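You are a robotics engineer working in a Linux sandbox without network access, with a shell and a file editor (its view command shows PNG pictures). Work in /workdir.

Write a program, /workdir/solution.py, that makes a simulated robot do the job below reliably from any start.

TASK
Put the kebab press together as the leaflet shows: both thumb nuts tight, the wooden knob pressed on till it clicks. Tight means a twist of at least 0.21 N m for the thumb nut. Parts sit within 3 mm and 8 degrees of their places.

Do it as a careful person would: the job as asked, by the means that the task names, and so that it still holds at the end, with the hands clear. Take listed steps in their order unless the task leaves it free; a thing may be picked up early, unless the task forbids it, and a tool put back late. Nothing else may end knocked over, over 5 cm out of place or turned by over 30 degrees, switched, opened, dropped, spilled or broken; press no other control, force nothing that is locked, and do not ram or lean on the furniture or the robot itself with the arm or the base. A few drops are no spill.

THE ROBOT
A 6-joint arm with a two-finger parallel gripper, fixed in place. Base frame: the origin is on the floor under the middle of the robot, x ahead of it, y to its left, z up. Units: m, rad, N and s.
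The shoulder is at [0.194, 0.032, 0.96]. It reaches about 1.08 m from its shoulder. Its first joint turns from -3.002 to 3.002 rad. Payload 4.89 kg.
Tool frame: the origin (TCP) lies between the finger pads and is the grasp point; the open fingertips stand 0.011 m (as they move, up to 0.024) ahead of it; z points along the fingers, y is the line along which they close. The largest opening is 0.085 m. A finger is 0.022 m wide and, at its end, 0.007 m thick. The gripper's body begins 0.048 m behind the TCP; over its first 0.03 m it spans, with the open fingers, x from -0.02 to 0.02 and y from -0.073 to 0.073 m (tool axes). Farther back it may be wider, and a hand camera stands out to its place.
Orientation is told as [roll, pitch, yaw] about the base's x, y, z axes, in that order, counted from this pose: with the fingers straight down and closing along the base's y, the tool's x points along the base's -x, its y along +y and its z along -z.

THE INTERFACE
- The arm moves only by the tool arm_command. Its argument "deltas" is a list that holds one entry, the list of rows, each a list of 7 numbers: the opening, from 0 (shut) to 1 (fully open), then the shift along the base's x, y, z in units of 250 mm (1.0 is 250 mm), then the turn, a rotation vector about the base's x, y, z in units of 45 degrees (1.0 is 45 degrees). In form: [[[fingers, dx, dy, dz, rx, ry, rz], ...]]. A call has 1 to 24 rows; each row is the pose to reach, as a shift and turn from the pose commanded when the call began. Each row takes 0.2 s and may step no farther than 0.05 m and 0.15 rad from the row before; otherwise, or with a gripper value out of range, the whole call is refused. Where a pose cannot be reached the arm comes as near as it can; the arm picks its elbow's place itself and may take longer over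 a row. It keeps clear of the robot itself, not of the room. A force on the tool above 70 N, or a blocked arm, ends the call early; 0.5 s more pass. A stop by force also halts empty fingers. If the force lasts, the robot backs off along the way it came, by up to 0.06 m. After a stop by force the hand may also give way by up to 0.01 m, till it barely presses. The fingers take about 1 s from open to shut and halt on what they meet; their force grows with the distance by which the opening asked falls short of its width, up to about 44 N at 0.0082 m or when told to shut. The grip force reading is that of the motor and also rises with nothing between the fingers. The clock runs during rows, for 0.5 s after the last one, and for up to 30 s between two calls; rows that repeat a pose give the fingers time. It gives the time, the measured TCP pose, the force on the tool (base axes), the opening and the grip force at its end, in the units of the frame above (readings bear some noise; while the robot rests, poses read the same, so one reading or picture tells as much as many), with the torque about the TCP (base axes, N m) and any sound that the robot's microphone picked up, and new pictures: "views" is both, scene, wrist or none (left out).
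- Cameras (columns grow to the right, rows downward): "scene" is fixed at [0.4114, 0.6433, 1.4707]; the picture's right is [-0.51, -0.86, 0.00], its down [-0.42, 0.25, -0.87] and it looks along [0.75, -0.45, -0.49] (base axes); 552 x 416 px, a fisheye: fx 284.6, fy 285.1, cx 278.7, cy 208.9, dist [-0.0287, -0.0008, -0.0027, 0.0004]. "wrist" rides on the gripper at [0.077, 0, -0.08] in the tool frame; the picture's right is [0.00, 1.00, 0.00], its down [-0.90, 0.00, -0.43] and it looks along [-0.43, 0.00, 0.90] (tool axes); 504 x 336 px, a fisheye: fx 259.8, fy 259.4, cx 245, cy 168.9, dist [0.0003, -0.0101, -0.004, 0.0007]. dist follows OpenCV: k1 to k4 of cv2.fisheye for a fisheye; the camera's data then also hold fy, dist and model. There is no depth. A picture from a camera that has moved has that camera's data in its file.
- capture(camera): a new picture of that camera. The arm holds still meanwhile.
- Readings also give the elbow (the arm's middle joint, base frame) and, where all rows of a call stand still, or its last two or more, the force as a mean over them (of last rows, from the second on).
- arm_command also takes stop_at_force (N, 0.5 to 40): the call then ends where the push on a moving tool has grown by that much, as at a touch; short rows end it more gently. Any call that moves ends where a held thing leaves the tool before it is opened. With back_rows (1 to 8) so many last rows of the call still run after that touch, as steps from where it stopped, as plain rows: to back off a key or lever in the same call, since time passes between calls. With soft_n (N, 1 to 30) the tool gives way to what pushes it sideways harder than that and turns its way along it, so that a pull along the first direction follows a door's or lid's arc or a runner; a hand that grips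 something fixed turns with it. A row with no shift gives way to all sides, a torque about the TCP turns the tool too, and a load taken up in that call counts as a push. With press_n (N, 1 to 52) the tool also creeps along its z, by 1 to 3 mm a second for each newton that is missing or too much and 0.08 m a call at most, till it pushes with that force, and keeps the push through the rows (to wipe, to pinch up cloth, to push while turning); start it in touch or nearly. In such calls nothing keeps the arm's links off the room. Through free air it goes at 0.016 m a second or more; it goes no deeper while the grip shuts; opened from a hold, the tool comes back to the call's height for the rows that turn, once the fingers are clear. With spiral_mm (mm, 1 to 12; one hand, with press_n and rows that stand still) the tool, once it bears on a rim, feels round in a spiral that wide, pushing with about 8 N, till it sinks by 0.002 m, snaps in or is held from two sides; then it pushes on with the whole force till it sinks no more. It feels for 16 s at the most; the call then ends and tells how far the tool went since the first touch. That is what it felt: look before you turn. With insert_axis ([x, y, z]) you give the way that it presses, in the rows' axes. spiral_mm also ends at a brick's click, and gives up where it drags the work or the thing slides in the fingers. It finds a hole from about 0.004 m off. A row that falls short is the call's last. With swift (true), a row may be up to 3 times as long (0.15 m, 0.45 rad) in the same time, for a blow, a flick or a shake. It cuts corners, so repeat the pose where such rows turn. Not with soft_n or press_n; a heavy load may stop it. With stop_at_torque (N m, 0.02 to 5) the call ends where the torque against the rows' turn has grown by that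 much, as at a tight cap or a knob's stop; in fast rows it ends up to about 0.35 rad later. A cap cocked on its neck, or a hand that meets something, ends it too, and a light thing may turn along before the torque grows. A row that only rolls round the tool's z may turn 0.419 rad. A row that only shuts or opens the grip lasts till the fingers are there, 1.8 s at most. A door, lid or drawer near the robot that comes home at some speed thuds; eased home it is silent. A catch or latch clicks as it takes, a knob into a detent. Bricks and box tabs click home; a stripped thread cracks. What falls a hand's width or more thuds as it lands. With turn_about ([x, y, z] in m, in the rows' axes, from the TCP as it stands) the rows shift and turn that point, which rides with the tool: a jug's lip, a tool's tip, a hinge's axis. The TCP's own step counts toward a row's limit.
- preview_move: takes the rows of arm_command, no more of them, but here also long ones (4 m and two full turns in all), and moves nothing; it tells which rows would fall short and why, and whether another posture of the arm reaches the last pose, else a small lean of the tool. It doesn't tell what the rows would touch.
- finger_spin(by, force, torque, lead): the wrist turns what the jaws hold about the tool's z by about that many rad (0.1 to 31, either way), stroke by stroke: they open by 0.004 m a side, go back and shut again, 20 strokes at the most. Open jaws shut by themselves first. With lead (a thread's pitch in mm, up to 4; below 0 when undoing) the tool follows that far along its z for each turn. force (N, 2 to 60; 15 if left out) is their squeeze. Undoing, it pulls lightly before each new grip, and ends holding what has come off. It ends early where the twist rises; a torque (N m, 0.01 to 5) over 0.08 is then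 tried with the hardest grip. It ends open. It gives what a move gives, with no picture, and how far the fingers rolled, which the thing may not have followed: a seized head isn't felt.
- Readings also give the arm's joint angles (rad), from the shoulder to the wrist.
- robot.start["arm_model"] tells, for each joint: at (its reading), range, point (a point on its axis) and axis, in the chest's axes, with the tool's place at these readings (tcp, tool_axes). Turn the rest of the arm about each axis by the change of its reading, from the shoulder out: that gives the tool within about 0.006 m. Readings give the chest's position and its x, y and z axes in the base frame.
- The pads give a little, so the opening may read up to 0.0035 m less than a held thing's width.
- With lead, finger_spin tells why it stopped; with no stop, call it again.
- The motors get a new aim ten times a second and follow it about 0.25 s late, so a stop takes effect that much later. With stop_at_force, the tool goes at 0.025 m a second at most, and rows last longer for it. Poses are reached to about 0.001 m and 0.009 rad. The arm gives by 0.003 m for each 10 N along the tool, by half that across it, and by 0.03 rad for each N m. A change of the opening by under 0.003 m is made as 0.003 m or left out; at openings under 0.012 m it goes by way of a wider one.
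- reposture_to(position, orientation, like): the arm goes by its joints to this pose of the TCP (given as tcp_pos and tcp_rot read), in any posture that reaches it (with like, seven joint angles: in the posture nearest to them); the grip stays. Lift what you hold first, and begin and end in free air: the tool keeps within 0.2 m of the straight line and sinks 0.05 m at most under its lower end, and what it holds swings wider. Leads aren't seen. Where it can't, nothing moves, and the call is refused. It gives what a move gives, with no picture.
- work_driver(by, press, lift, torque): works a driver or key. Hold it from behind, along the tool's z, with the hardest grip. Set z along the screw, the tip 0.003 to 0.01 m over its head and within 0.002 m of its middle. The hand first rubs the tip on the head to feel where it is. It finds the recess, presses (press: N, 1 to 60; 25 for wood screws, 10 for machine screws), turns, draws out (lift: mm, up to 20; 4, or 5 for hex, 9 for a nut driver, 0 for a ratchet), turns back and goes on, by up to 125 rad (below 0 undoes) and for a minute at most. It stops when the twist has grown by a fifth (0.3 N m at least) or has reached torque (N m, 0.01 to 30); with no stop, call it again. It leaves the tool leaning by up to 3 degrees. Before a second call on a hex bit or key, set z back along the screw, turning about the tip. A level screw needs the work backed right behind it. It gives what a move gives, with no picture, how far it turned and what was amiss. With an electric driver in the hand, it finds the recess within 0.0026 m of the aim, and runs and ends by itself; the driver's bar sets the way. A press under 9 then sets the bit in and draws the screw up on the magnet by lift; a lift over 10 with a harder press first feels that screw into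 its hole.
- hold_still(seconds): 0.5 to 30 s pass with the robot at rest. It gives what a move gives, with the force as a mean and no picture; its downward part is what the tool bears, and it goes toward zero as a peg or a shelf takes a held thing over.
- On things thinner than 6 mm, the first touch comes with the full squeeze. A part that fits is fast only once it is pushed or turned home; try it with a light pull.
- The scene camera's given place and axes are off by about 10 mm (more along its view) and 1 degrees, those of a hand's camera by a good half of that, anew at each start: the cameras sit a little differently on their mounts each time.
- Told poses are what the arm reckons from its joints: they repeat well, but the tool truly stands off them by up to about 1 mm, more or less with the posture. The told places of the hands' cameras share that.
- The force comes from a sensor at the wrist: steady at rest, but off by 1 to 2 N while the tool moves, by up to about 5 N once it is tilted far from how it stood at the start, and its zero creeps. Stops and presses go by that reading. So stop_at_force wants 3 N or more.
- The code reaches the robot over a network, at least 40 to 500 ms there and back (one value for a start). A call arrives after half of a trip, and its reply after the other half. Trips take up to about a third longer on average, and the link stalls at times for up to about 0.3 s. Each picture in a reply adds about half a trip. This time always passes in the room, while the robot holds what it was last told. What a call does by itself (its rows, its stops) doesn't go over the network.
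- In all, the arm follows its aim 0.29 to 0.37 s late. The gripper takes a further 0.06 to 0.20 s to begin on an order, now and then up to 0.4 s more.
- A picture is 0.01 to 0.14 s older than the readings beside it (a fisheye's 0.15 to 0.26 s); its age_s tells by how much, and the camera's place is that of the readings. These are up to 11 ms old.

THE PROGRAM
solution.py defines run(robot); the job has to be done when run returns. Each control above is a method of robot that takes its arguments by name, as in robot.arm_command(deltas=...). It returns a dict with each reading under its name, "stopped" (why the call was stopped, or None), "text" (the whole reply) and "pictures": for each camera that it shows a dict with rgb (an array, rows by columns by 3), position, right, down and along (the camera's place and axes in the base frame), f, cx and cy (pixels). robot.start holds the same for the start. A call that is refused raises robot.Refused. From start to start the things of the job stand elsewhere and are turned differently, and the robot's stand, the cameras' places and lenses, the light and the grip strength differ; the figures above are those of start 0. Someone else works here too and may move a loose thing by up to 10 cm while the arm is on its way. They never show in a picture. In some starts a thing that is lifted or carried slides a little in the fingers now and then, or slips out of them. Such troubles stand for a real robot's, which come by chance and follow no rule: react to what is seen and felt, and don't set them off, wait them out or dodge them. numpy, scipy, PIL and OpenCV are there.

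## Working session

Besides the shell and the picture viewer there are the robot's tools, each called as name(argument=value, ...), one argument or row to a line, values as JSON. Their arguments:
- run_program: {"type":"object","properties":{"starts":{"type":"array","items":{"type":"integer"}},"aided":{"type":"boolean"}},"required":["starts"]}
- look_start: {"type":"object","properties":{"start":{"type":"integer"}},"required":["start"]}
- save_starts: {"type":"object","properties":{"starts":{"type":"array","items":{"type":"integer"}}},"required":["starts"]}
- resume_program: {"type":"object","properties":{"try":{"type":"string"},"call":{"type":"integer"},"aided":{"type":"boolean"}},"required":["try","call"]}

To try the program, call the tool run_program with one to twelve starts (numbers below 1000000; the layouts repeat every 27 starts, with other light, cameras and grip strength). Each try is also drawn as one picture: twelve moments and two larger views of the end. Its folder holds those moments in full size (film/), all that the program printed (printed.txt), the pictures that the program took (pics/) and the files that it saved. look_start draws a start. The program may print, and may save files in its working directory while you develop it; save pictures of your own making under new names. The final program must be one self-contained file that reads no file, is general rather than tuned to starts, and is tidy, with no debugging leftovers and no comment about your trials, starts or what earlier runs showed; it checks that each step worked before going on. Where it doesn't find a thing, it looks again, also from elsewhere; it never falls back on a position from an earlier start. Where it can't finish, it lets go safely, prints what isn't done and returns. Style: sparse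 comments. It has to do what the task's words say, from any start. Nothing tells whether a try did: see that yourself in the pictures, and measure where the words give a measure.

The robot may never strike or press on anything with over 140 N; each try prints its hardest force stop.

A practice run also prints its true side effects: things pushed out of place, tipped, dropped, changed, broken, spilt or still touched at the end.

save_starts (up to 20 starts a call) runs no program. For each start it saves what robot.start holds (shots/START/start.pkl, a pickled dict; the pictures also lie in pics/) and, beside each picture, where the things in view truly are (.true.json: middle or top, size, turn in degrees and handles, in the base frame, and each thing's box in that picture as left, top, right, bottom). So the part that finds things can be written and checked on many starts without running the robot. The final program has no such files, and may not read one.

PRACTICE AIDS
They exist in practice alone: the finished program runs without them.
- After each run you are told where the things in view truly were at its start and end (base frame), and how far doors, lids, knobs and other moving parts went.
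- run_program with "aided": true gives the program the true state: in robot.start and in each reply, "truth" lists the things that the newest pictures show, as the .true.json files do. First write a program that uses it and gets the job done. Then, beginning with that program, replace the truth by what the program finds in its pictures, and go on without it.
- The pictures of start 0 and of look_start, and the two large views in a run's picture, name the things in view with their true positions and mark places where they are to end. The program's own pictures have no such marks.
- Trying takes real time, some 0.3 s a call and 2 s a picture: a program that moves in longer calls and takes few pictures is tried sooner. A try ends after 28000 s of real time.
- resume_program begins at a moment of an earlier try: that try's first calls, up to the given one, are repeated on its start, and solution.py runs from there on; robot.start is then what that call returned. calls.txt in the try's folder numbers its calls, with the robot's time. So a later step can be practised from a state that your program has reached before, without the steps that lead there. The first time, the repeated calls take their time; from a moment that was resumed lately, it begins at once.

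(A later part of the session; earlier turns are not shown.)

```bash
cd /workdir && cat src/h_job.py
```

```text
# ---------------------------------------------------------------- keeping track

class Bench(Hand):
    """Keeps track of where things are."""

    board, press = None, ()

    @property
    def scenery(self):
        """All that may hide a part."""
        return [thing for thing in self.things[2:] if thing.kind is not SCENE_CAMERA] + [self.held] * bool(self.held)

    @property
    def loose(self):
        return [thing for thing in self.things if thing.kind in PARTS and thing not in self.press]

    def snap(self):
        view = super().snap()
        if self.board:
            view.balance(self.board, self.reference)
        return view

    def looks(self, shots):
        views = [view for shot in shots if (view := self.look(*shot))]
        if not views:
            raise Trouble("there is no place to look from")
        return views

    def tour(self):
        """Pictures of the whole board."""
        at = self.board.pose
        return self.looks((at[:3, 3] + along * at[:3, 0], at[:3, :3] @ offset, at[:3, :3] @ side) for along, offset, side in (
            (-0.22, (-0.1, -0.1, 0.33), -X), (-0.25, (0.06, 0.03, 0.33), X), (0, (0, 0.06, 0.35), Y),
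            (0.25, (0.1, -0.1, 0.33), X), (0.22, (-0.06, 0.03, 0.33), -X), (0, (0, -0.17, 0.3), -Y)))

    def circle(self, target, out, up, angles):
        """Pictures of a place from several sides, counted from the robot's."""
        sides = turn(Z, np.array(angles))[:, :3, :3] @ unit((BASE - target) * [1, 1, 0])
        return self.looks((target, out * side + up * Z, side) for side in sides)

    def find_board(self):
        scene = Thing(SCENE_CAMERA, shift(np.array(self.robot.start["pictures"]["scene"]["position"]) - 0.05 * Z))
        self.things = [Thing(TABLE, shift(0.885 * Z)), scene]
        views = [View(self.robot.start["pictures"]["wrist"], self.robot.start["width"], self.mount)]
        sweep = [0, -1, 1, -2, 2]
        for attempt in range(12):
            at, size = blue_patch(views[-3:] if attempt < 2 else views[1:][-3:])
            if attempt and np.all(abs(size - 2 * BOARD.half[:2]) < [0.05, 0.04]):
                break
            target = at[:3, 3] if at is not None and attempt % 4 < 3 else None
            if target is None:
                target = carry(turn(Z, sweep[0]), np.array([[0.7, 0, TABLE_TOP]]))[0]
                sweep.append(sweep.pop(0))
            views += self.circle(target, 0.1, 0.42, [0])
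        else:
            raise Trouble("the board is not in sight")
        self.board = Thing(BOARD, at)
        views[-1].balance(self.board, np.log([100, 120, 140]))
        self.reference = views[-1].reference
        self.things = [Thing(TABLE, shift((TABLE_TOP - 0.1) * Z)), self.board, scene]
        return views[-1]

    def confirm(self, thing, views, reach=0.003):
        """Refines where a thing stands, and tells whether the pictures show it there."""
        slide(views, [thing], self.scenery, reach, 0.001)
        fit(views, [[thing]], self.scenery, [0.002, 0.002, 0, 0, 0, 0.02])
        score = evidence(views, thing, self.scenery) or 0
        note(self, "confirm", round(score, 2), describe(self, thing))  #dbg
        return score > 0.22

    def add(self, kind, views):
        """Adds a thing of this kind if the pictures show one that is not known yet."""
        for score, thing in locate(kind, views, self.board, self.scenery)[:1]:
            note(self, "locate", round(score, 2), describe(self, thing))  #dbg
            if score > 0.3:
                thing.sure = score > 0.36 and thing.pose[2, 2] > 0.999 and kind is not KNOB
                self.things.append(thing)
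                return thing

    def close_up(self, thing):
        return self.circle(thing.middle, 0.11, 0.17 + thing.kind.height / 2, (-1.2, 0.2, 1.6))

    def seek(self, kind):
        """Looks for a thing on and round the board, and takes a close look at whatever is like it."""
        seen = []
        for x, y in ((0, 0), (0.3, 0.05), (-0.3, 0.05), (0.55, 0.1), (-0.55, 0.1)):
            views = self.circle(carry(self.board.pose, np.array([[x, y, BOARD.height]]))[0], 0.11, 0.32, (-1.5, 0, 1.5, 3))
            for score, thing in locate(kind, views, self.board, self.scenery)[:4]:
                if score > 0.15 and all(norm(thing.middle - place) > 0.04 for place in seen):
                    note(self, "seek", round(score, 2), describe(self, thing))  #dbg
                    seen.append(thing.middle)
                    if found := self.add(kind, self.close_up(thing)):
                        return found
        raise Trouble(f"the {kind.name} is not in sight")

    def study(self, part):
        """Finds a part anew from close by."""
        views = self.close_up(part)
        self.things.remove(part)
        if found := self.add(part.kind, views):
            found.sure |= norm(found.middle - part.middle) < 0.06

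    def calibrate(self, views):
        flat = [[thing] for thing in self.loose if thing.pose[2, 2] > 0.999]
        fit(views, flat + [self.press], self.scenery, [0.003, 0.003, 0, 0, 0, 0.02], (3, 2, 1.5, 1.5), mount=self.mount)
        note(self, "mount", mount_error(self))  #dbg

    def survey(self):
        """Calibrates the camera and finds everything."""
        self.board, self.press = None, ()
        views = [self.find_board()]
        self.things.append(Thing(AIRSPACE, self.board.pose))
        self.things.append(Thing(LEAFLET, self.board.pose @ shift([-0.05, 0.22, 0]) @ turn(X, -0.47)))
        views += self.tour()
        fit(views, [[self.board]], [], [0.02, 0.02, 0, 0, 0, 0.05], (20, 14, 10, 7, 6, 3, 3, 2, 2), mount=self.mount)
        self.things[-2:] = [Thing(LEAFLET, leaflet_pose(views, self.board))]
        self.press = [self.add(STAND, views) or self.seek(STAND)]
        for kind in PARTS:
            self.add(kind, views)
            if kind is NOZZLE:
                self.calibrate(views)
        for kind, riders in ((HOLDER, [NOZZLE]), (REST, [YOKE, BAR])):
            if middles := [thing.middle[:2] for thing in self.loose if thing.kind in riders]:
                rack = Thing(kind, pose(self.board.pose[:3, :3], np.r_[np.mean(middles, 0), BOARD_TOP]))
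                slide(views, [rack], self.scenery, 0.06, 0.002)
                if self.confirm(rack, views):
                    self.things.append(rack)
        views += self.circle(self.press[0].middle, 0.15, 0.17, (-1.3, 0, 1.3))
        views += self.circle(self.press[0].middle, 0.04, 0.22, (2.5, -2.5))
        self.calibrate(views)
        note(self, "stand", describe(self, self.press[0]))  #dbg

    def follow_stand(self, views):
        """Finds the stand again, and with it all that is on it."""
        stand, known = self.press[0], self.press[0].pose
        if not self.confirm(stand, views, 0.006):
            found = locate(STAND, views, self.board, [])
            if not found or found[0][0] < 0.22:
                stand.pose = known
                raise Trouble("the stand is not in sight")
            stand.pose = found[0][1].pose @ turn(Z, np.pi * (found[0][1].pose[:3, 0] @ known[:3, 0] < 0))
        for thing in self.press[1:]:
            thing.pose = stand.pose @ undo(known) @ thing.pose

    def review(self):
        """Looks everything over again, and finds what is no longer in its place."""
        airspace = Thing(AIRSPACE, self.board.pose)
        self.go(raised(self.tool, 1.02))
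        self.things.append(airspace)
        try:
            views = self.tour()
        finally:
            self.things.remove(airspace)
        self.follow_stand(views)
        views += self.circle(self.press[0].middle, 0.15, 0.19, (-1.3, 0, 1.3))
        self.follow_stand(views)
        for thing in self.loose:
            if not self.confirm(thing, views):
                self.things.remove(thing)
        for kind in PARTS:
            if sum(thing.kind is kind for thing in self.things) < PARTS.count(kind):
                self.add(kind, views)
```

```bash
cd /workdir && cat src/i_job.py src/z_dbg.py
```

```text
# ---------------------------------------------------------------- the job

class Step:
    """Where a part goes, how high it is let go, and the things that it is threaded onto or into (mm above the board)."""

    def __init__(self, kind, side, seat, free, *guides):
        self.kind, self.x, self.seat, self.free = kind, side * POST, seat / 1000, free / 1000
        self.guides = [(guide, z / 1000) for guide, z in guides]
        self.hover = self.guides[0][1] + 0.012
        self.rises = np.linspace(0, self.hover - self.free, 4)


STEPS = [
    Step(DISH, 0, 18, 18, (STAND, 21)),
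    Step(SPACER, -1, 18, 83, (STAND, 194), (STAND, 163)),
    Step(SPACER, 1, 18, 83, (STAND, 194), (STAND, 163)),
    Step(YOKE, 0, 76, 121, (STAND, 194), (STAND, 163)),
    Step(NOZZLE, 0, 60, 60, (YOKE, 88), (YOKE, 78)),
    Step(BARREL, 0, 88, 88, (NOZZLE, 100)),
    Step(PISTON, 0, 100, 100, (BARREL, 163)),
    Step(BAR, 0, 163, 163, (PISTON, 225), (STAND, 194)),
    Step(NUT, -1, 177, 191, (STAND, 194)),
    Step(NUT, 1, 177, 191, (STAND, 194)),
    Step(COLLAR, 0, 177, 177, (PISTON, 225)),
    Step(KNOB, 0, 213, 214, (PISTON, 225)),
]


class Job(Bench):
    reviewed = False

    def station(self, step, height, guide=STAND):
        """The part's pose at a height above its seat's axis, as the guide marks that."""
        thing = next(thing for thing in self.press if thing.kind is guide)
        on_axis = carry(thing.pose, np.array([[step.x, 0, min(BOARD_TOP + height - thing.place[2], guide.height)]]))[0]
        return pose(self.press[0].pose[:3, :3], np.r_[on_axis[:2], BOARD_TOP + height])

    def stand_moved(self, view):
        """Whether the picture shows too little red where the stand's foot should be."""
        stand = self.press[0]
        points = carry(stand.pose, np.array([(x, y, 0.018) for x, y in product(
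            np.linspace(-0.09, 0.09, 19), np.linspace(-0.054, 0.054, 11))]))
        points = points[view.shows(points)]
        points = points[view.clear(points + 0.001 * Z, self.scenery)]
        note(self, "red", len(points), len(points) and view.tint("red", points).mean().round(2))  #dbg
        return len(points) > 15 and view.tint("red", points).mean() < 0.5

    def pick(self, part, grip, grasp):
        kind, planned = part.kind, part.pose
        self.opening = kind.size + PLAY
        self.go(grasp @ shift(-BACK * Z))
        if not self.confirm(part, [self.snap()]):
            raise Trouble(f"the {kind.name} is no longer there")
        grasp = part.pose @ undo(planned) @ grasp
        self.follow([line(self.tool, grasp @ shift(-0.7 * BACK * Z))])
        if not self.creep(grasp, 8):
            raise Trouble(f"the fingers met something on their way to the {kind.name}")
        error = (undo(self.tool) @ grasp)[:3, 3]
        self.fingers(0)
        note(self, "gripped", self.width, error * 1000, self.force)  #dbg
        if abs(self.width - kind.size) > 0.003:
            raise Trouble(f"the fingers missed the {kind.name}")
        self.things.remove(part)
        self.held, self.grip, self.clicked = part, shift(error * [1, 0, 1]) @ undo(grip), False
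        view = self.snap()
        fit([view], [[part]], self.scenery, [0.0006] * 3 + [0.008] * 3, (4, 3, 2, 1.5))
        self.seen_grip = undo(self.tool) @ part.pose
        note(self, "bias", round(evidence([view], part, self.scenery) or 0, 2), offset(pose(self.tool[:3, :3], part.middle), self.tool @ self.grip, part.pose), describe(self, part))  #dbg
        self.lift()

    def lift(self):
        """Raises the held part straight up till it is free of all things."""
        path = shift(np.arange(0.025, 0.22, 0.005)[:, None] * Z) @ self.tool
        free = distance(self.things, carry(path @ self.grip, self.held.kind.body), 0.01).min(1) > 0.004
        if not self.creep(raised(self.tool, path[free.argmax(), 2, 3]), 15, 0.005):
            self.check_hold()
            raise Trouble(f"the {self.held.kind.name} is stuck")
        self.check_hold()

    def check_hold(self):
        if abs(self.width - self.held.kind.size) > 0.004:
            raise Trouble(f"the {self.held.kind.name} slipped")

    def measure_grip(self, view):
        """Compares how the part sits in the fingers with how it sat, and tells whether it has slid or swung."""
        self.check_hold()
        part = self.held
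        part.pose = before = self.tool @ self.seen_grip
        still = search([view], [part], self.scenery, np.eye(4)[None])[0]
        pads = self.tool @ shift((fingertip(self.width) - 0.008) * Z)
        trials = np.array([(x, 0, z, 0, pitch, 0) for x, z, pitch in product(
            np.arange(-0.008, 0.0081, 0.0008), np.arange(-0.004, 0.016, 0.0008), np.arange(-0.3, 0.31, 0.025))])
        motions = nudge(pads, trials)
        scores = search([view], [part], self.scenery, motions, 1000000)
        part.pose = motions[np.argmax(scores * (1 - 8 * norm(trials[:, :3], axis=1) - 0.8 * abs(trials[:, 4])))] @ before
        fit([view], [[part]], self.scenery, [0.001, 0, 0.001, 0, 0.01, 0], frame=pads)
        moved = search([view], [part], self.scenery, np.eye(4)[None])[0]
        slid = moved > 1.25 * still and norm(carry(part.pose, part.kind.body) - carry(before, part.kind.body), axis=1).max() > 0.001
        change = offset(pads, before, part.pose)  #dbg
        if slid:
            motion = undo(self.tool) @ part.pose @ undo(self.seen_grip)
            self.grip, self.seen_grip = motion @ self.grip, motion @ self.seen_grip
        part.pose = self.tool @ self.grip
        note(self, "held", "SLID" * bool(slid), round(still, 2), round(moved, 2), change, describe(self, part))  #dbg
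        return slid

    def facing(self, goal, rises):
        """The best of the ways round in which the held part can be brought to the goal."""
        kind = self.held.kind
        (cost,), (best,) = self.best(kind, goal @ alike(kind), undo(self.grip)[None], rises, margin=-0.0015)
        if np.isinf(cost):
            raise Trouble(f"the {kind.name} cannot be put there as it is held")
        return undo(goal) @ best

    def let_go(self, at):
        part, self.held = self.held, None
        self.fingers(part.kind.size + PLAY)
        part.pose = at
        self.things.append(part)
        self.back_off()

    def free_places(self, kind, near):
        """Places on the board, within easy reach and clear of all things, best first."""
        grid = carry(self.board.pose, np.array([(x, y, BOARD.height) for x, y in product(
            np.arange(-0.36, 0.37, 0.02), np.arange(-0.1, 0.13, 0.02))]))
        room = distance(self.scenery, grid + 0.01 * Z, 0.15) - kind.half.max()
        cost = 0.08 * norm(grid - near, axis=1) - np.minimum(room, 0.07) + np.maximum(norm((grid - BASE)[:, :2], axis=1) - 0.8, 0)
        places = []
        for i in np.argsort(cost):
            if room[i] > 0.015 and all(norm(grid[i] - place) > 0.07 for place in places):
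                places.append(grid[i])
        return places[:4]

    def perches(self, part):
        """Poses in which to set a part down, upright if possible, else so that it comes to lie on its side."""
        kind = part.kind
        yaws = heading(self.board.pose[:3, 0]) + np.arange(8) * np.pi / 4
        places = self.free_places(kind, part.middle)
        upright = [resting(kind, place, 0, yaw) for place in places for yaw in yaws[:1 if kind.round else 4]]
        return upright + [resting(kind, place, tilt, yaw) for tilt in (1.3, 1.57) for place in places for yaw in yaws if kind.round]

    def set_down(self, perch):
        part = self.held
        facing = self.facing(perch, (0, 0.02))
        for _ in range(2):
            self.go(shift(0.02 * Z) @ perch @ facing @ undo(self.grip))
            if not self.measure_grip(self.snap()):
                break
        self.creep(shift(-0.004 * Z) @ perch @ facing @ undo(self.grip), 4, 0.002)
        self.check_hold()
        part.sure = perch[2, 2] > 0.999
        self.let_go(perch)

    def move_over(self, part):
        """Puts a part nearer, or more upright, for a better grip."""
        for perch in self.perches(part):
            if plan := self.plan(part, perch, (0, 0.02)):
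                note(self, "move over", perch[:3, 3], perch[2, 2], self.cost)  #dbg
                self.pick(part, *plan)
                return self.set_down(perch)
        raise Trouble(f"there is no way to grip the {part.kind.name}")

    def thread(self, step, facing):
        """Lowers the held part onto or into its guides, and tells whether it got all the way."""
        def aim(height, guide):
            return self.station(step, height, guide) @ facing @ undo(self.grip)

        def height():
            self.check_hold()
            return (self.held.pose @ undo(facing))[2, 3] - BOARD_TOP

        for guide, entry in step.guides:
            if height() > entry and self.creep(aim(entry + 0.003, guide)):
                self.creep(aim(entry - 0.004, guide), step=0.002)
            note(self, "entry", round(entry * 1000), "at", round(height() * 1000, 1), "off", (self.held.pose @ undo(facing) - self.station(step, height(), guide))[:2, 3] * 1000, brief(self))  #dbg
            if height() > entry - 0.0013:
                self.send([self.tool] * 2, press_n=6, spiral_mm=3, insert_axis=[0, 0, -1])
                note(self, "SPIRAL", round(height() * 1000, 1), (self.held.pose @ undo(facing) - self.station(step, height(), guide))[:2, 3] * 1000, brief(self))  #dbg
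            if height() > entry - 0.0013:
                return False
        falls = step.free > step.seat + 0.02
        if height() < step.free + 0.008 or self.creep(aim(step.free + 0.005, STAND), step=0.005):
            self.creep(aim(step.free - 0.003 * (not falls), STAND), step=0.002)
        note(self, "down at", round(height() * 1000, 1), brief(self))  #dbg
        return height() < step.free + (0.02 if falls else 0.003)

    def insert(self, step):
        misses = 0
        for _ in range(6):
            facing = self.facing(self.station(step, step.free), step.rises)
            hover = self.station(step, step.hover, step.guides[0][0]) @ facing
            drop(self, hover @ undo(self.grip))  #dbg
            self.go(hover @ undo(self.grip))
            view = self.snap()
            if self.measure_grip(view):
                continue
            if self.stand_moved(view) and not self.reviewed:
                raise Trouble("the stand has moved")
            if self.thread(step, facing):
                return self.held.pose @ undo(facing)
            self.creep(shift((hover[2, 3] - self.held.place[2]) * Z) @ self.tool, 15, 0.005)
            if (misses := misses + 1) == 2:
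                break
        raise Trouble(f"the {step.kind.name} does not go in")

    def is_on(self, part, step):
        """Whether the part sits on its guide already."""
        seat = self.station(step, step.seat)
        offsets = carry(undo(seat) @ part.pose @ alike(part.kind), part.kind.body) - part.kind.body
        highest = step.free - step.seat - 0.002 if part.kind is NUT else 0.003
        return np.any((norm(offsets[..., :2], axis=-1).max(1) < 0.005) & (offsets[..., 2].max(1) < highest))

    def inspect(self, part, step):
        """Checks that the part has come to rest on its seat."""
        seat, expected, views = self.station(step, step.seat), part.pose, [self.snap()]
        for _ in range(2):
            part.pose = expected
            if self.confirm(part, views, 0.006) and norm(part.place - seat[:3, 3]) < 0.0026:
                note(self, "seated", (undo(seat) @ part.pose)[:2, 3] * 1000, (undo(seat) @ expected)[:2, 3] * 1000)  #dbg
                part.pose = pose(part.pose[:3, :3], (part.place + expected[:3, 3]) / 2)
                return
            note(self, "DOUBT", (undo(seat) @ part.pose)[:2, 3] * 1000)  #dbg
            views = self.circle(part.middle, 0.16, 0.14, (-0.9, 0.9))
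        raise Trouble(f"the {part.kind.name} is not on its seat")

    def screw(self, nut, step):
        """Runs the nut down its stud and tightens it."""
        if self.held:
            self.held = None
            self.things.append(nut)
        else:
            grasp = self.plan(nut, nut.pose, (0,), upright=True)
            if grasp is None:
                raise Trouble("there is no way to grip the thumb nut")
            self.opening = NUT.size + PLAY
            self.go(grasp[1] @ shift(-BACK * Z))
            self.creep(grasp[1], 8)
        heights = np.arange(step.seat - 0.003, step.hover, 0.0005)
        for _ in range(10):
            stopped = self.call("finger_spin", by=10, force=20, torque=0.27, lead=2)["stopped"]
            self.opening = self.width
            note(self, "spin", self.tool[2, 3], self.reply.get("fingers rolled"), brief(self))  #dbg
            nut.pose = self.station(step, step.seat)
            scores = search([self.snap()], [nut], self.scenery, shift((heights - step.seat)[:, None] * Z))
            height = heights[scores.argmax()]
            nut.pose = self.station(step, height)
            note(self, "nut at", round(height * 1000, 1), round(scores.max(), 2), describe(self, nut))  #dbg
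            if stopped or scores.max() < 0.15:
                break
            upright = turn(Z, heading(self.tool[:3, 0]) + np.pi) @ DOWN
            centred = shift(nut.place + (0.006 + fingertip(NUT.size)) * Z) @ upright
            self.follow([line(self.tool, shift(0.005 * Z) @ centred), line(shift(0.005 * Z) @ centred, centred)])
        self.back_off()
        if "torque" not in (stopped or "") or height > step.seat + 0.0025:
            raise Trouble("the thumb nut does not come tight")

    def press_knob(self, step):
        """Presses the knob with the shut fingertips till it clicks."""
        top = self.station(step, step.free + KNOB.height, PISTON)
        tips = np.array([DOWN @ turn(Y, pitch) @ shift(-fingertip(0) * Z) for pitch in np.radians([0, 8, -8, 16, -16])])
        poses = (shift(0.008 * Z) @ top @ alike(KNOB) @ tips[:, None]).reshape(-1, 4, 4)
        start = poses[self.rate(poses, 0, (0,)).argmin()]
        self.opening = 0
        self.go(start)
        self.creep(shift(-0.012 * Z) @ start, step=0.002)
        note(self, "knob touch", brief(self))  #dbg
        for _ in range(20):
            if self.clicked or self.force[2] > 55:
                break
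            self.send([shift(-0.0015 * Z) @ self.tool] * 2)
        note(self, "knob", brief(self))  #dbg
        self.send(line(self.tool, shift(0.02 * Z) @ self.tool))
        self.back_off()
        if not self.clicked:
            raise Trouble("the knob does not click")

    def draw_near(self):
        """Pulls the stand by a post till the arm can stand upright over both."""
        stand = self.press[0]
        for _ in range(3):
            post = max((Thing(POLE, stand.pose @ shift(x * X)) for x in (-POST, POST)), key=lambda post: norm(post.place - BASE))
            way = (BASE - post.place) * [1, 1, 0]
            if norm(way) < 0.865:
                return
            way *= 1 - 0.857 / norm(way)
            grips, costs = holds(POLE)
            poses = post.pose @ alike(POLE) @ grips[:, None]
            costs = costs[:, None] + self.rate(poses, POLE.size, ()) + self.rate(shift(way) @ poses, POLE.size, (), [stand])
            note(self, "drag", way, costs.min())  #dbg
            if np.isinf(costs.min()):
                return
            grasp = poses.reshape(-1, 4, 4)[costs.argmin()]
            self.opening = POLE.size + PLAY
            self.go(grasp @ shift(-BACK * Z))
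            if self.creep(grasp, 8):
                self.fingers(0)
                self.creep(shift(way) @ self.tool, 35)
                note(self, "dragged", brief(self))  #dbg
                self.fingers(POLE.size + PLAY)
                stand.pose = shift((self.tool - grasp)[:3, 3] * [1, 1, 0]) @ stand.pose
            self.back_off()
            self.review()

    def choose(self, step):
        """The nearest loose part for this step, once it is known well enough to be gripped."""
        for _ in range(4):
            parts = [thing for thing in self.loose if thing.kind is step.kind] or [self.seek(step.kind)]
            part = min(parts, key=lambda thing: norm(thing.place - self.station(step, step.free)[:3, 3]))
            if part.sure:
                return part
            self.study(part)
        raise Trouble(f"the {step.kind.name} cannot be made out")

    def put(self, step):
        kind = step.kind
        self.draw_near()
        for _ in range(4):
            part = self.choose(step)
            if self.is_on(part, step):
                part.pose = self.station(step, step.seat if kind is not NUT else part.place[2] - BOARD_TOP)
                break
            if plan := self.plan(part, self.station(step, step.free), step.rises, upright=kind is NUT):
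                note(self, "==", kind.name, self.cost)  #dbg
                self.pick(part, *plan)
                reached = self.insert(step)
                if kind is not NUT:
                    self.let_go(pose(self.press[0].pose[:3, :3], np.r_[reached[:2, 3], BOARD_TOP + step.seat]))
                break
            self.move_over(part)
        else:
            raise Trouble(f"there is no good grip on the {kind.name}")
        if kind is NUT:
            self.screw(part, step)
        self.inspect(part, step)
        if kind is KNOB:
            self.press_knob(step)
        self.press.append(part)

    def empty_hand(self):
        """Sets down what the hand still holds, opens it and draws it back."""
        if self.held:
            try:
                self.check_hold()
                self.lift()
                for perch in self.perches(self.held):
                    if np.isfinite(self.best(self.held.kind, perch @ alike(self.held.kind), undo(self.grip)[None], (0, 0.02))[0]):
                        return self.set_down(perch)
            except Trouble as trouble:
                note(self, "TROUBLE in empty_hand", trouble)  #dbg
                print(f"Cannot set the part down: {trouble}.")
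        if self.held or self.opening < self.width - 0.002:
            self.fingers(self.width + PLAY)
        self.held = None
        self.back_off()

    def persist(self, action, *arguments):
        """Tries an action till it works, and looks things over after each mishap."""
        for attempt in range(8):
            try:
                self.reviewed = attempt > 0
                if attempt:
                    self.empty_hand()
                if attempt and self.press:
                    self.review()
                return action(*arguments)
            except Trouble as trouble:
                note(self, "TROUBLE", trouble)  #dbg
                print(f"Mishap: {trouble}.")
        raise Trouble("it failed too often")


def run(robot):
    robot = Recorder(robot)  #dbg
    job = Job(robot)
    try:
        job.persist(job.survey)
        for step in STEPS:
            job.persist(job.put, step)
    except Trouble:
        print("Not done:", ", ".join(step.kind.name for step in STEPS[max(len(job.press) - 1, 0):]))
    finally:
        try:
            job.empty_hand()
            job.go(raised(job.tool, 1.1))
        except Trouble as trouble:
            print(f"The hand is not drawn back: {trouble}.")
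        robot.save()  #dbg


class Recorder:
    def __init__(self, robot):
        self.inner, self.start, self.Refused, self.log = robot, robot.start, robot.Refused, []
        self.notes = []
        self.log.append(("start", {}, self.strip(robot.start)))

    def strip(self, reply):
        return {**reply, "pictures": {c: {k: v for k, v in p.items() if k != "rgb"} for c, p in (reply.get("pictures") or {}).items()}}

    def __getattr__(self, name):
        def call(**kw):
            try:
                reply = getattr(self.inner, name)(**kw)
            except self.Refused as e:
                self.log.append((name, kw, str(e)))
                raise
            self.log.append((name, kw, self.strip(reply)))
            return reply
        return call

    def save(self):
        import json
        if type(self.inner).__name__ != "Replay":
            with open("log.json", "w") as f:
                json.dump(self.log, f, default=lambda o: o.tolist())
            with open("notes.txt", "w") as f:
                f.write("\n".join(self.notes) + "\n")


def note(arm, *words):
    import time
    np.set_printoptions(precision=4, suppress=True, linewidth=200)
    arm.robot.notes.append(" ".join(map(str, ["[%d %.0fs]" % (len(arm.robot.log) - 1, arm.reply.get("clock", 0)), *words])))
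    if type(arm.robot.inner).__name__ == "Replay":
        print(arm.robot.notes[-1])


def brief(arm):
    r = arm.reply
    heard = [l for l in r["text"].split("\n") if "heard" in l]
    return "F%s M%s w%.4f %s %s" % (r["force"], r["moment"], r["width"], (r["stopped"] or "")[:170].replace("the force on the tool changed by as much as was asked; the commanded pose now lies on the row's line, as far along as the tool got", "touch"), " ".join(heard))


def offset(frame, A, B):
    D = undo(frame) @ B @ undo(A) @ frame
    return np.round(np.r_[D[:3, 3], Rotation.from_matrix(D[:3, :3]).as_rotvec()] * 1000, 1)


def mount_error(arm):
    return offset(arm.mount.told, arm.mount.told, arm.mount.true)


def describe(arm, thing):
    text = "%s %s t%.0f" % (thing.kind.name, np.round(thing.middle, 4), np.degrees(np.arccos(np.clip(thing.pose[2, 2], -1, 1))))
    truth = arm.reply.get("truth") or []
    same = [t for t in (truth.get("things", []) if isinstance(truth, dict) else truth) if thing.kind.name in t["name"] and "holder" not in t["name"]]
    if same:
        t = min(same, key=lambda t: norm(thing.middle - t["centre"]))
        text += " err%s tt%s" % (np.round((thing.middle - t["centre"]) * 1000, 1), t["tilt"])
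    return text


DROP = 0.4


def drop(job, goal):
    """Practice only: lets the held part fall somewhere on its way."""
    if not hasattr(job, "dice"):
        job.dice, job.tossed = np.random.default_rng(int(job.mount.told[:3, 3].sum() * 1e7) % 100000), set()
    if len(job.press) in job.tossed or not DROP:
        return
    job.tossed.add(len(job.press))
    if job.dice.random() > DROP or not (legs := job.route(goal)):
        return
    path = np.concatenate(legs)
    length = np.cumsum(np.r_[0, norm(np.diff(path[:, :3, 3], axis=0), axis=1)])
    k = max(2, np.searchsorted(length, job.dice.uniform(0.05, 0.97) * length[-1]))
    j = max(1, np.searchsorted(length, length[k] - 0.04))
    job.follow([path[:j]])
    m = min(len(path) - 1, np.searchsorted(length, length[k] + 0.03))
    rows = [(0, path[(j + k) // 2]), (0, path[k]), (job.width + 0.007, path[(k + m) // 2]), (job.width + 0.007, path[m])]
    note(job, "DROP", job.held.kind.name, path[k][:3, 3])
    job.call("arm_command", deltas=[[[w / 0.085, *(T[:3, 3] - job.tool[:3, 3]) / 0.25, *rotation_between(job.tool, T) / (np.pi / 4)] for w, T in rows]])
    job.fingers(0)
    job.check_hold()
```

```bash
cd /workdir; ls dev runs; cat dev/runs.py dev/log.sh dev/t13.py dev/u.py dev/ed.py dev/build.py
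```

```text
dev:
base.py
build.py
cal0.json
cal0.py
calls.py
ed.py
hand.py
k.py
log.sh
m2.py
meas.py
pics.py
probe.py
replay.py
runs.py
show.py
side.py
t1.py
t10.py
t11.py
t12.py
t13.py
t2.py
t3.py
t4.py
t5.py
t6.py
t7.py
t8.py
t9.py
truth.py
u.py

runs:
002_start1
004_start0
005_start0
006_start0
007_start0
008_start0
009_start0
010_start0
011_start0
012_start17
012_start26
012_start9
013_start47
014_start47
015_start13
015_start28
015_start30
015_start35
015_start37
015_start39
015_start41
015_start43
016_start2
016_start5
017_start12
017_start17
017_start20
017_start3
017_start7
017_start9
018_start11
018_start14
018_start16
018_start17
018_start4
018_start6
018_start8
018_start9
019_start14
020_start14
021_start16
"""Views of a debug run without replaying it."""
from replay import *
import re
class Run:
    def __init__(s,name):
        s.d='/workdir/runs/'+name; s.R=Replay(s.d); s.log=s.R.log; s.notes=open(s.d+'/notes.txt').read().split('\n')
        r=s.log[0][2]; tool=pose(Rotation.from_euler("xyz", r["tcp_rot"]).as_matrix(), r["tcp_pos"]) @ DOWN
        s.mount=Mount(undo(tool)@told_pose(r['pictures']['wrist']))
        m=[l for l in s.notes if '] mount' in l][-1]; d=np.array(re.findall(r'-?\d+\.?\d*',m.split('mount')[1]),float)/1000
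        s.mount.true=s.mount.told@pose(turn(d[3:])[:3,:3],d[:3])
        s.calls=[i for i,(n,k,r) in enumerate(s.log) if i and not isinstance(r,str) and 'wrist' in r['pictures']]
        b=s.truth('board')[0]; at=shift([*b['centre'][:2],TABLE_TOP])@turn(Z,np.radians(b['yaw']))
        s.board=Thing(BOARD,at@turn(Z,np.pi*(at[:3,1]@(at[:3,3]-BASE)<0))); s.ref=np.log([100,120,140]); s.view(s.calls[2]); 
    def truth(s,word,i=None):
        for j in (range(len(s.log)) if i is None else range(i,-1,-1)):
            r=s.log[j][2]
            if isinstance(r,str): continue
            t=r.get('truth') or []; t=t.get('things',[]) if isinstance(t,dict) else t
            got=[x for x in t if word in x['name']]
            if got: return got
        return []
    def view(s,i):
        r=s.R.full(i); v=View(r['pictures']['wrist'],r['width'],s.mount); v.balance(s.board,s.ref); v.call=i
        if i==s.calls[2]: s.ref=v.reference
        return v
    def views(s,a,b): return [s.view(i) for i in s.calls if a<=i<=b]
    def at(s,word): return [int(l[1:].split()[0]) for l in s.notes if word in l]
#!/bin/bash
# log.sh RUN [pattern]
sed 's/np.float64//g; s/\(\.[0-9][0-9][0-9][0-9]\)[0-9]*/\1/g; s/ cpu[0-9]*//' /workdir/runs/$1/notes.txt | grep -E "${2:-.}" | cut -c1-${3:-200}
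from runs import *
R=Run('018_start17')
for i in (168,169,170,225,226,227,229):
    r=R.log[i][2]; q=np.array(r['joint angles'])[[0,1,3,4,5,6]]
    t=R.truth('stand',i)[0]; S=Thing(STAND,shift([*t['centre'][:2],BOARD_TOP])@turn(Z,np.radians(t['yaw'])))
    e,f,w,left,T=arm_frames(q); out=[]
    for x in (-POST,POST):
        tip=carry(S.pose,np.array([[x,0,.194]]))[0]; a=unit(f-e); s=(tip-e)@a; d=tip-e-s*a
        out.append('along %.3f side %.3f up %.3f |%.3f|'%(s,d@left,d@np.cross(a,left),norm(d)))
    c,rad=arm_balls(q,hand_balls(.07)); g=distance([S],c,1.)-rad
    print(i,t['centre'],t['yaw'],out,g.min().round(4),g.argmin()-len(g))
import sys,json,glob,pickle,time,os
sys.path.insert(0,'/workdir/dev')
import build
open('/workdir/dev/k.py','w').write(build.source(True))
from k import *
import k as K
np.set_printoptions(precision=4,suppress=True,linewidth=200)
_a=np.radians(25.5)
NOM=pose(np.array([[0,1,0],[-np.cos(_a),0,-np.sin(_a)],[-np.sin(_a),0,np.cos(_a)]]).T,[0.077,0,-0.08])
def pic(f):
    j=json.load(open(f.replace('.png','.json'))); j['rgb']=cv2.imread(f)[...,::-1].copy(); j['dist']=np.array(j['dist']); return j
def overlay(v,things,sc=3,others=None,col=(0,255,0),im=None,mask=False):
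    if im is None:
        im=cv2.resize(v.rgb[...,::-1].astype(np.uint8),None,fx=sc,fy=sc,interpolation=cv2.INTER_CUBIC)
    if mask:
        m=cv2.resize(v.mask,None,fx=sc,fy=sc,interpolation=cv2.INTER_NEAREST); im[m==1]=im[m==1]//2+np.uint8([0,0,90]); im[m==0]=im[m==0]//2+np.uint8([90,0,0])
    for t in things:
        P,uv,n=v.edges(t,[o for o in (things if others is None else others) if o.kind is not BOARD])
        for p in uv: cv2.circle(im,tuple(np.rint(((p+0.5)*sc-0.5)*16).astype(int)),12 if sc>2 else 8,col,-1,cv2.LINE_AA,4)
    return im
def crop(im,v,p,half,sc):
    c=(v.pixels(np.array(p)[None])[0]*sc).astype(int); h=int(half*sc)
    im=cv2.copyMakeBorder(im,h,h,h,h,cv2.BORDER_CONSTANT); c=np.clip(c,0,[im.shape[1]-2*h,im.shape[0]-2*h])
    return im[c[1]:c[1]+2*h,c[0]:c[0]+2*h]
def grid(ims,cols,out='/workdir/tmp/m.png',labels=None):
    h=max(i.shape[0] for i in ims); w=max(i.shape[1] for i in ims); rows=(len(ims)+cols-1)//cols
    M=np.zeros((rows*h,cols*w,3),np.uint8)
    for k,i in enumerate(ims):
        i=i.copy()
        if labels: cv2.putText(i,str(labels[k]),(3,14),cv2.FONT_HERSHEY_SIMPLEX,0.5,(0,255,255),1)
        M[k//cols*h:k//cols*h+i.shape[0],k%cols*w:k%cols*w+i.shape[1]]=i
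    cv2.imwrite(out,M)
KINDS={'press stand':STAND,'steel dish':DISH,'black spacer':SPACER,'wide yoke':YOKE,'brass nozzle':NOZZLE,'steel barrel':BARREL,'white piston':PISTON,'red crossbar':BAR,'green collar':COLLAR,'thumb nut':NUT,'wooden knob':KNOB,'white nozzle holder':HOLDER}
def true_things(s):
    from truth import truth
    out=[]
    for t in truth(s):
        k=KINDS.get(t['name']) or (REST if 'rest' in t['name'] else BOARD if 'board' in t['name'] else None)
        if k is None: continue
        out.append(Thing(k,resting(k,np.array([*t['centre'][:2],t['foot_top_z'][0]]),np.radians(t['tilt']),np.radians(t['yaw']))))
    return out
SURVEYS=[d for d in sorted(glob.glob('/workdir/runs/01[235]_start*'))]
def survey(d):
    m=Mount(NOM); s=int(d.split('start')[1])
    return s,m,[View(pic(f),.085,m) for f in sorted(glob.glob(d+'/pics/*wrist.png'))[1:][-7:]]
def full_truth(s):
    T=true_things(s)
    noz=[t for t in T if t.kind is NOZZLE][0]; yoke=[t for t in T if t.kind is YOKE][0]
    R=turn(Z,heading(yoke.pose[:3,0]))
    T=[t for t in T if t.kind not in (BOARD,HOLDER,REST)]
    b=shift([*noz.place[:2],TABLE_TOP])@R@shift([-.16,.10,0])
    return T+[Thing(HOLDER,b@shift([.16,-.1,.012])),Thing(REST,b@shift([-.26,.055,.012]))],Thing(BOARD,b)
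def sub(p,*pairs):
    p='/workdir/src/'+p; s=open(p).read()
    for a,b in pairs:
        assert s.count(a)==1,(p,a,s.count(a))
        s=s.replace(a,b)
    open(p,'w').write(s)
def between(p,a,b,new):
    p='/workdir/src/'+p; s=open(p).read(); assert s.count(a)==1,(a,s.count(a)); i=s.index(a); j=s.index(b,i+1) if b else len(s); open(p,'w').write(s[:i]+new+s[j:])
import glob,sys,re
def source(debug=True,files=None):
    out=''
    for f in sorted(files or glob.glob('/workdir/src/*.py')):
        if not debug and f.endswith('_dbg.py'): continue
        t=open(f).read()
        if not debug: t=''.join(l for l in t.splitlines(True) if '#dbg' not in l)
        out+=t
    return out
if __name__=='__main__':
    final='final' in sys.argv
    extra=''.join(open(a).read() for a in sys.argv[1:] if a.endswith('.py'))
    open('/workdir/solution.py','w').write(source(not final)+extra)
    open('/workdir/dev/k.py','w').write(source(True))
    print('built','final' if final else 'debug',len(source(not final).splitlines()),'lines')
```

```bash
cd /workdir && for s in 4 11; do echo "=== $s"; dev/log.sh 018_start$s 'TROUBLE|DROP|==|locate|seek|move over|DOUBT|SPIRAL|SLID' 170 | tail -n +14; done
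```

```text
=== 4
[29 122s] == dish ((0.3666), (0.2752), (0,))
[45 168s] == spacer ((0.2195), (0.0694), (0,))
[64 213s] == spacer ((0.2196), (0.0688), (0,))
[82 254s] == yoke ((0.0222), (0.0289), (0,))
[100 292s] == nozzle ((0.1127), (0.0034), (0,))
[119 332s] == barrel ((2.1599e-05), (2.6822e-05), (0,))
[135 367s] == piston ((0.0694), (0.0690), (0,))
[151 401s] == crossbar ((0.2112), (0.0270), (0,))
[159 418s] DROP crossbar [0.7277 0.0039 0.9369]
[161 422s] TROUBLE the crossbar slipped
[161 422s] TROUBLE in empty_hand the crossbar slipped
[187 503s] locate 0.58 crossbar [0.7286 0.0042 0.773 ] t0 err[-0.4 -0.8  0. ] tt0
[187 503s] == crossbar ((0.1991), (0.0247), (0,))
[196 530s] held SLID 0.32 0.41 [-0.6 -0.  -1.2 -0.  23.6 -0. ] crossbar [ 0.8134 -0.2604  0.9977] t179 err[0.4 0.6 1.7] tt0
[215 566s] == thumb nut ((0.0007), (0.1035), (0,))
[217 573s] TROUBLE the thumb nut is no longer there
[242 652s] locate 0.52 thumb nut [ 0.726  -0.5298  0.76  ] t0 err[ 0.  -0.8 -0. ] tt0
[242 652s] == thumb nut ((0.0001), (0.1024), (0,))
[244 663s] TROUBLE the thumb nut is no longer there
[268 740s] == thumb nut ((0.0012), (0.1036), (0,))
[276 761s] DROP thumb nut [ 0.7509 -0.4226  0.9757]
[278 765s] TROUBLE the thumb nut slipped
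[278 765s] TROUBLE in empty_hand the thumb nut slipped
[304 846s] locate 0.6 thumb nut [ 0.7528 -0.4058  0.76  ] t0 err[-0.2 -0.8  0. ] tt0
[304 846s] == thumb nut ((0.0005), (0.1031), (0,))
[332 1086s] == thumb nut ((0.0010), (0.1035), (0,))
[361 1326s] == collar ((0.1237), (0.0858), (0,))
[369 1344s] DROP collar [ 0.6677 -0.1315  0.996 ]
[371 1349s] TROUBLE the collar slipped
[371 1349s] TROUBLE in empty_hand the collar slipped
[398 1433s] locate 0.53 collar [ 0.6773 -0.1404  0.76  ] t0 err[ 0.3 -0.4  0. ] tt0
[398 1433s] == collar ((0.1956), (0.0245), (0,))
[421 1495s] locate 0.51 knob [ 0.7514 -0.6697  0.7691] t2 err[ 0.4 -0.7 -0.9] tt0
[421 1495s] == knob ((0.0743), (0.1006), (0,))
=== 11
[30 128s] == dish ((0.3737), (0.3460), (0,))
[39 156s] held SLID 0.32 0.41 [  1.1  -0.   -0.3  -0.  -10.2  -0. ] dish [ 0.7063 -0.2494  0.7975] t1 err[ 1.3 -0.4  0.5] tt0
[47 170s] == spacer ((0.2194), (0.0688), (0,))
[55 191s] DROP spacer [ 0.7552 -0.2179  1.0206]
[57 195s] TROUBLE the spacer slipped
[57 195s] TROUBLE in empty_hand the spacer slipped
[83 274s] locate 0.34 spacer [ 0.7925 -0.2472  0.7643] t90 err[ 0.5  1.8 -8.7] tt110
[90 303s] locate 0.35 spacer [0.8252 0.0875 0.7643] t90 err[228.2 193.5 -16.7] tt0
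[90 303s] == spacer ((0.2200), (0.0691), (0,))
[115 367s] locate 0.27 spacer [0.4681 0.0672 0.7523] t90 err[-323.9  316.2  -20.7] tt110
[125 402s] seek 0.36 spacer [ 0.7927 -0.2506  0.7643] t90 err[ 0.7 -1.6 -8.7] tt110
[132 424s] locate 0.3 spacer [ 0.7944 -0.2478  0.7643] t90 err[ 2.4  1.2 -8.7] tt110
[139 448s] locate 0.25 spacer [ 0.7917 -0.2455  0.7643] t90 err[-0.3  3.5 -8.7] tt110
[149 484s] seek 0.36 spacer [ 0.7918 -0.2505  0.7643] t90 err[-0.2 -1.5 -8.7] tt110
[155 506s] locate 0.31 spacer [ 0.7949 -0.2466  0.7643] t90 err[ 2.9  2.4 -8.7] tt110
[163 533s] locate 0.22 spacer [ 0.7965 -0.2655  0.7643] t90 err[  4.5 -16.5  -8.7] tt110
[172 563s] seek 0.36 spacer [ 0.7922 -0.2505  0.7643] t90 err[ 0.2 -1.5 -8.7] tt110
[179 588s] locate 0.29 spacer [ 0.7927 -0.2509  0.7643] t90 err[ 0.7 -1.9 -8.7] tt110
[179 588s] seek 0.21 spacer [ 0.7276 -0.6218  0.7643] t90 err[  23.6 -299.8  -34.7] tt0
[186 612s] locate 0.24 spacer [ 0.4715 -0.5245  0.7523] t90 err[-232.5 -202.5  -46.7] tt0
[205 678s] seek 0.23 spacer [ 0.8061 -0.3172  0.7628] t94 err[ 14.1 -68.2 -10.2] tt110
[211 700s] locate 0.39 spacer [ 0.4876 -0.267   0.7634] t93 err[-216.4   55.   -35.6] tt0
[218 725s] locate 0.29 spacer [ 0.8092 -0.2398  0.7643] t90 err[17.2  9.2 -8.7] tt110
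[218 725s] TROUBLE the spacer cannot be made out
[244 812s] locate 0.34 spacer [ 0.7908 -0.2467  0.7643] t90 err[-1.2  2.3 -8.7] tt110
[251 842s] locate 0.27 spacer [ 0.794  -0.2467  0.7643] t90 err[ 2.   2.3 -8.7] tt110
[261 881s] seek 0.35 spacer [ 0.7926 -0.2509  0.7643] t90 err[ 0.6 -1.9 -8.7] tt110
[267 903s] locate 0.31 spacer [ 0.7947 -0.2464  0.7643] t90 err[ 2.7  2.6 -8.7] tt110
[274 926s] locate 0.27 spacer [ 0.7913 -0.2509  0.7666] t93 err[-0.7 -1.9 -6.4] tt110
[283 954s] seek 0.34 spacer [ 0.7927 -0.2504  0.7643] t90 err[ 0.7 -1.4 -8.7] tt110
[290 979s] locate 0.26 spacer [ 0.7947 -0.2471  0.7643] t90 err[ 2.7  1.9 -8.7] tt110
[290 979s] seek 0.28 spacer [ 0.7341 -0.6238  0.7643] t90 err[  30.1 -301.8  -34.7] tt0
[297 1003s] locate 0.26 spacer [ 0.4724 -0.5117  0.7523] t90 err[-231.6 -189.7  -46.7] tt0
[297 1003s] seek 0.21 spacer [ 0.4708 -0.1416  0.7523] t90 err[-233.2  180.4  -46.7] tt0
[304 1024s] locate 0.23 spacer [ 0.6327 -0.1773  0.7643] t90 err[-71.3 144.7 -34.7] tt0
[315 1064s] seek 0.3 spacer [ 0.7838 -0.08    0.7643] t90 err[ -8.2 169.   -8.7] tt110
[321 1084s] locate 0.27 spacer [ 0.4955 -0.1024  0.781 ] t0 err[-208.5  219.6  -18. ] tt0
[321 1084s] seek 0.19 spacer [ 0.8619 -0.2834  0.7691] t3 err[ 69.9 -34.4  -3.9] tt110
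[328 1105s] locate 0.28 spacer [ 0.7923 -0.2527  0.7643] t90 err[ 0.3 -3.7 -8.7] tt110
[336 1129s] seek 0.31 spacer [ 0.8068 -0.3146  0.7643] t90 err[ 14.8 -65.6  -8.7] tt110
[343 1155s] locate 0.42 spacer [ 0.7579 -0.4876  0.781 ] t0 err[  53.9 -165.6  -18. ] tt0
[343 1155s] == spacer ((0.2200), (0.0687), (0,))
[345 1162s] TROUBLE the spacer is no longer there
[371 1243s] locate 0.35 spacer [ 0.792  -0.2468  0.7643] t90 err[ 0.   2.2 -8.7] tt110
[378 1273s] locate 0.29 spacer [ 0.7945 -0.2471  0.7643] t90 err[ 2.5  1.9 -8.7] tt110
[387 1300s] seek 0.36 spacer [ 0.7921 -0.2509  0.7643] t90 err[ 0.1 -1.9 -8.7] tt110
[394 1324s] locate 0.21 spacer [ 0.7966 -0.2654  0.7643] t90 err[  4.6 -16.4  -8.7] tt110
[394 1324s] seek 0.21 spacer [ 0.4707 -0.1438  0.7523] t90 err[-233.3  178.2  -46.7] tt0
[401 1347s] locate 0.19 spacer [ 0.7391 -0.0682  0.7659] t91 err[-52.9 180.8  -7.1] tt110
[401 1347s] seek 0.2 spacer [ 0.7281 -0.6219  0.7639] t94 err[  24.1 -299.9  -35.1] tt0
[408 1373s] locate 0.25 spacer [ 0.4679 -0.5327  0.7482] t90 err[-236.1 -210.7  -50.8] tt0
[419 1409s] seek 0.27 spacer [ 0.782  -0.0789  0.7643] t90 err[-10.  170.1  -8.7] tt110
[426 1430s] locate 0.3 spacer [ 0.7965 -0.2642  0.7643] t90 err[  4.5 -15.2  -8.7] tt110
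[436 1464s] seek 0.25 spacer [ 0.8064 -0.3175  0.7643] t90 err[ 14.4 -68.5  -8.7] tt110
[442 1484s] locate 0.29 spacer [ 0.7772 -0.5014  0.781 ] t0 err[  73.2 -179.4  -18. ] tt0
[442 1484s] seek 0.23 spacer [0.4709 0.0916 0.7523] t90 err[-321.1  340.6  -20.7] tt110
[449 1507s] locate 0.23 spacer [ 0.4957 -0.1006  0.7484] t91 err[-208.3  221.4  -50.6] tt0
[470 1577s] seek 0.2 spacer [ 0.7847 -0.2004  0.781 ] t0 err[-7.3 48.6  8. ] tt110
[476 1596s] locate 0.33 spacer [ 0.7919 -0.2494  0.7643] t90 err[-0.1 -0.4 -8.7] tt110
[483 1620s] locate 0.31 spacer [ 0.7949 -0.2464  0.7643] t90 err[ 2.9  2.6 -8.7] tt110
[483 1620s] move over [ 0.603  -0.1103  0.7639] 0.2674 ((0.2416), (0.0536), (0,))
[494 1652s] held SLID 0.19 0.32 [ -2.7   0.    0.3  -0.  252.1   0. ] spacer [ 0.5777 -0.1103  0.7951] t120 err[ 1.7 -0.3 -5.9] tt126
[505 1681s] locate 0.53 spacer [ 0.5682 -0.1066  0.7643] t90 err[ 0.2  0.4 -0.7] tt90
[505 1681s] == spacer ((0.8542), (0.6943), (0,))
[513 1700s] DROP spacer [ 0.5373 -0.1071  0.9176]
[515 1704s] TROUBLE the spacer slipped
[515 1704s] TROUBLE in empty_hand the spacer slipped
[540 1781s] locate 0.5 spacer [ 0.5362 -0.0983  0.7643] t90 err[ 0.2  0.7 -0.7] tt90
[546 1804s] locate 0.47 spacer [ 0.5365 -0.0985  0.7643] t90 err[ 0.5  0.5 -0.7] tt90
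[546 1804s] == spacer ((0.9080), (0.6993), (0,))
[556 1832s] held SLID 0.21 0.4 [-0.  -0.  -1.3 -0.   3.7 -0. ] spacer [ 0.7065 -0.177   0.9877] t179 err[ 0.5 -0.  -0.3] tt179
[567 1854s] == yoke ((0.0142), (0.0415), (0,))
[585 1893s] == nozzle ((0.1128), (0.0020), (0,))
[593 1911s] DROP nozzle [ 0.5752 -0.4087  0.9159]
[595 1915s] TROUBLE the nozzle slipped
[595 1915s] TROUBLE in empty_hand the nozzle slipped
[622 1998s] locate 0.53 nozzle [ 0.5751 -0.409   0.78  ] t0 err[1.1 1.  0. ] tt0
[622 1998s] == nozzle ((0.1094), (0.0013), (0,))
[641 2043s] == barrel ((2.4874e-05), (5.7027e-05), (0,))
[657 2076s] == piston ((1.7411e-05), (0.0010), (0,))
[674 2116s] DOUBT [-0.3326 -0.6296]
[680 2133s] == crossbar ((0.2162), (0.0277), (0,))
[688 2153s] DROP crossbar [0.6815 0.0099 1.07  ]
[690 2157s] TROUBLE the crossbar slipped
[690 2157s] TROUBLE in empty_hand the crossbar slipped
[717 2246s] locate 0.57 crossbar [0.6888 0.005  0.773 ] t0 err[ 0.8  1.  -0. ] tt0
[717 2246s] == crossbar ((0.2140), (0.0242), (0,))
[735 2290s] == thumb nut ((0.0017), (0.1054), (0,))
[745 2316s] held SLID 0.34 0.45 [-1.3 -0.   0.5  0.  50.8  0. ] thumb nut [ 0.7059 -0.3208  0.9653] t3 err[-0.1  1.2  0.3] tt0
[766 2527s] move over [ 0.6753 -0.5103  0.752 ] 1.0 ((0.2512), (0.1115), (0,))
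[778 2555s] == thumb nut ((0.0004), (0.1041), (0,))
[804 2786s] == collar ((0.1998), (0.0249), (0,))
[827 2844s] locate 0.57 knob [ 0.7455 -0.6334  0.77  ] t0 err[ 0.5  0.6 -0. ] tt0
[827 2844s] == knob ((0.0713), (0.0791), (0,))
```

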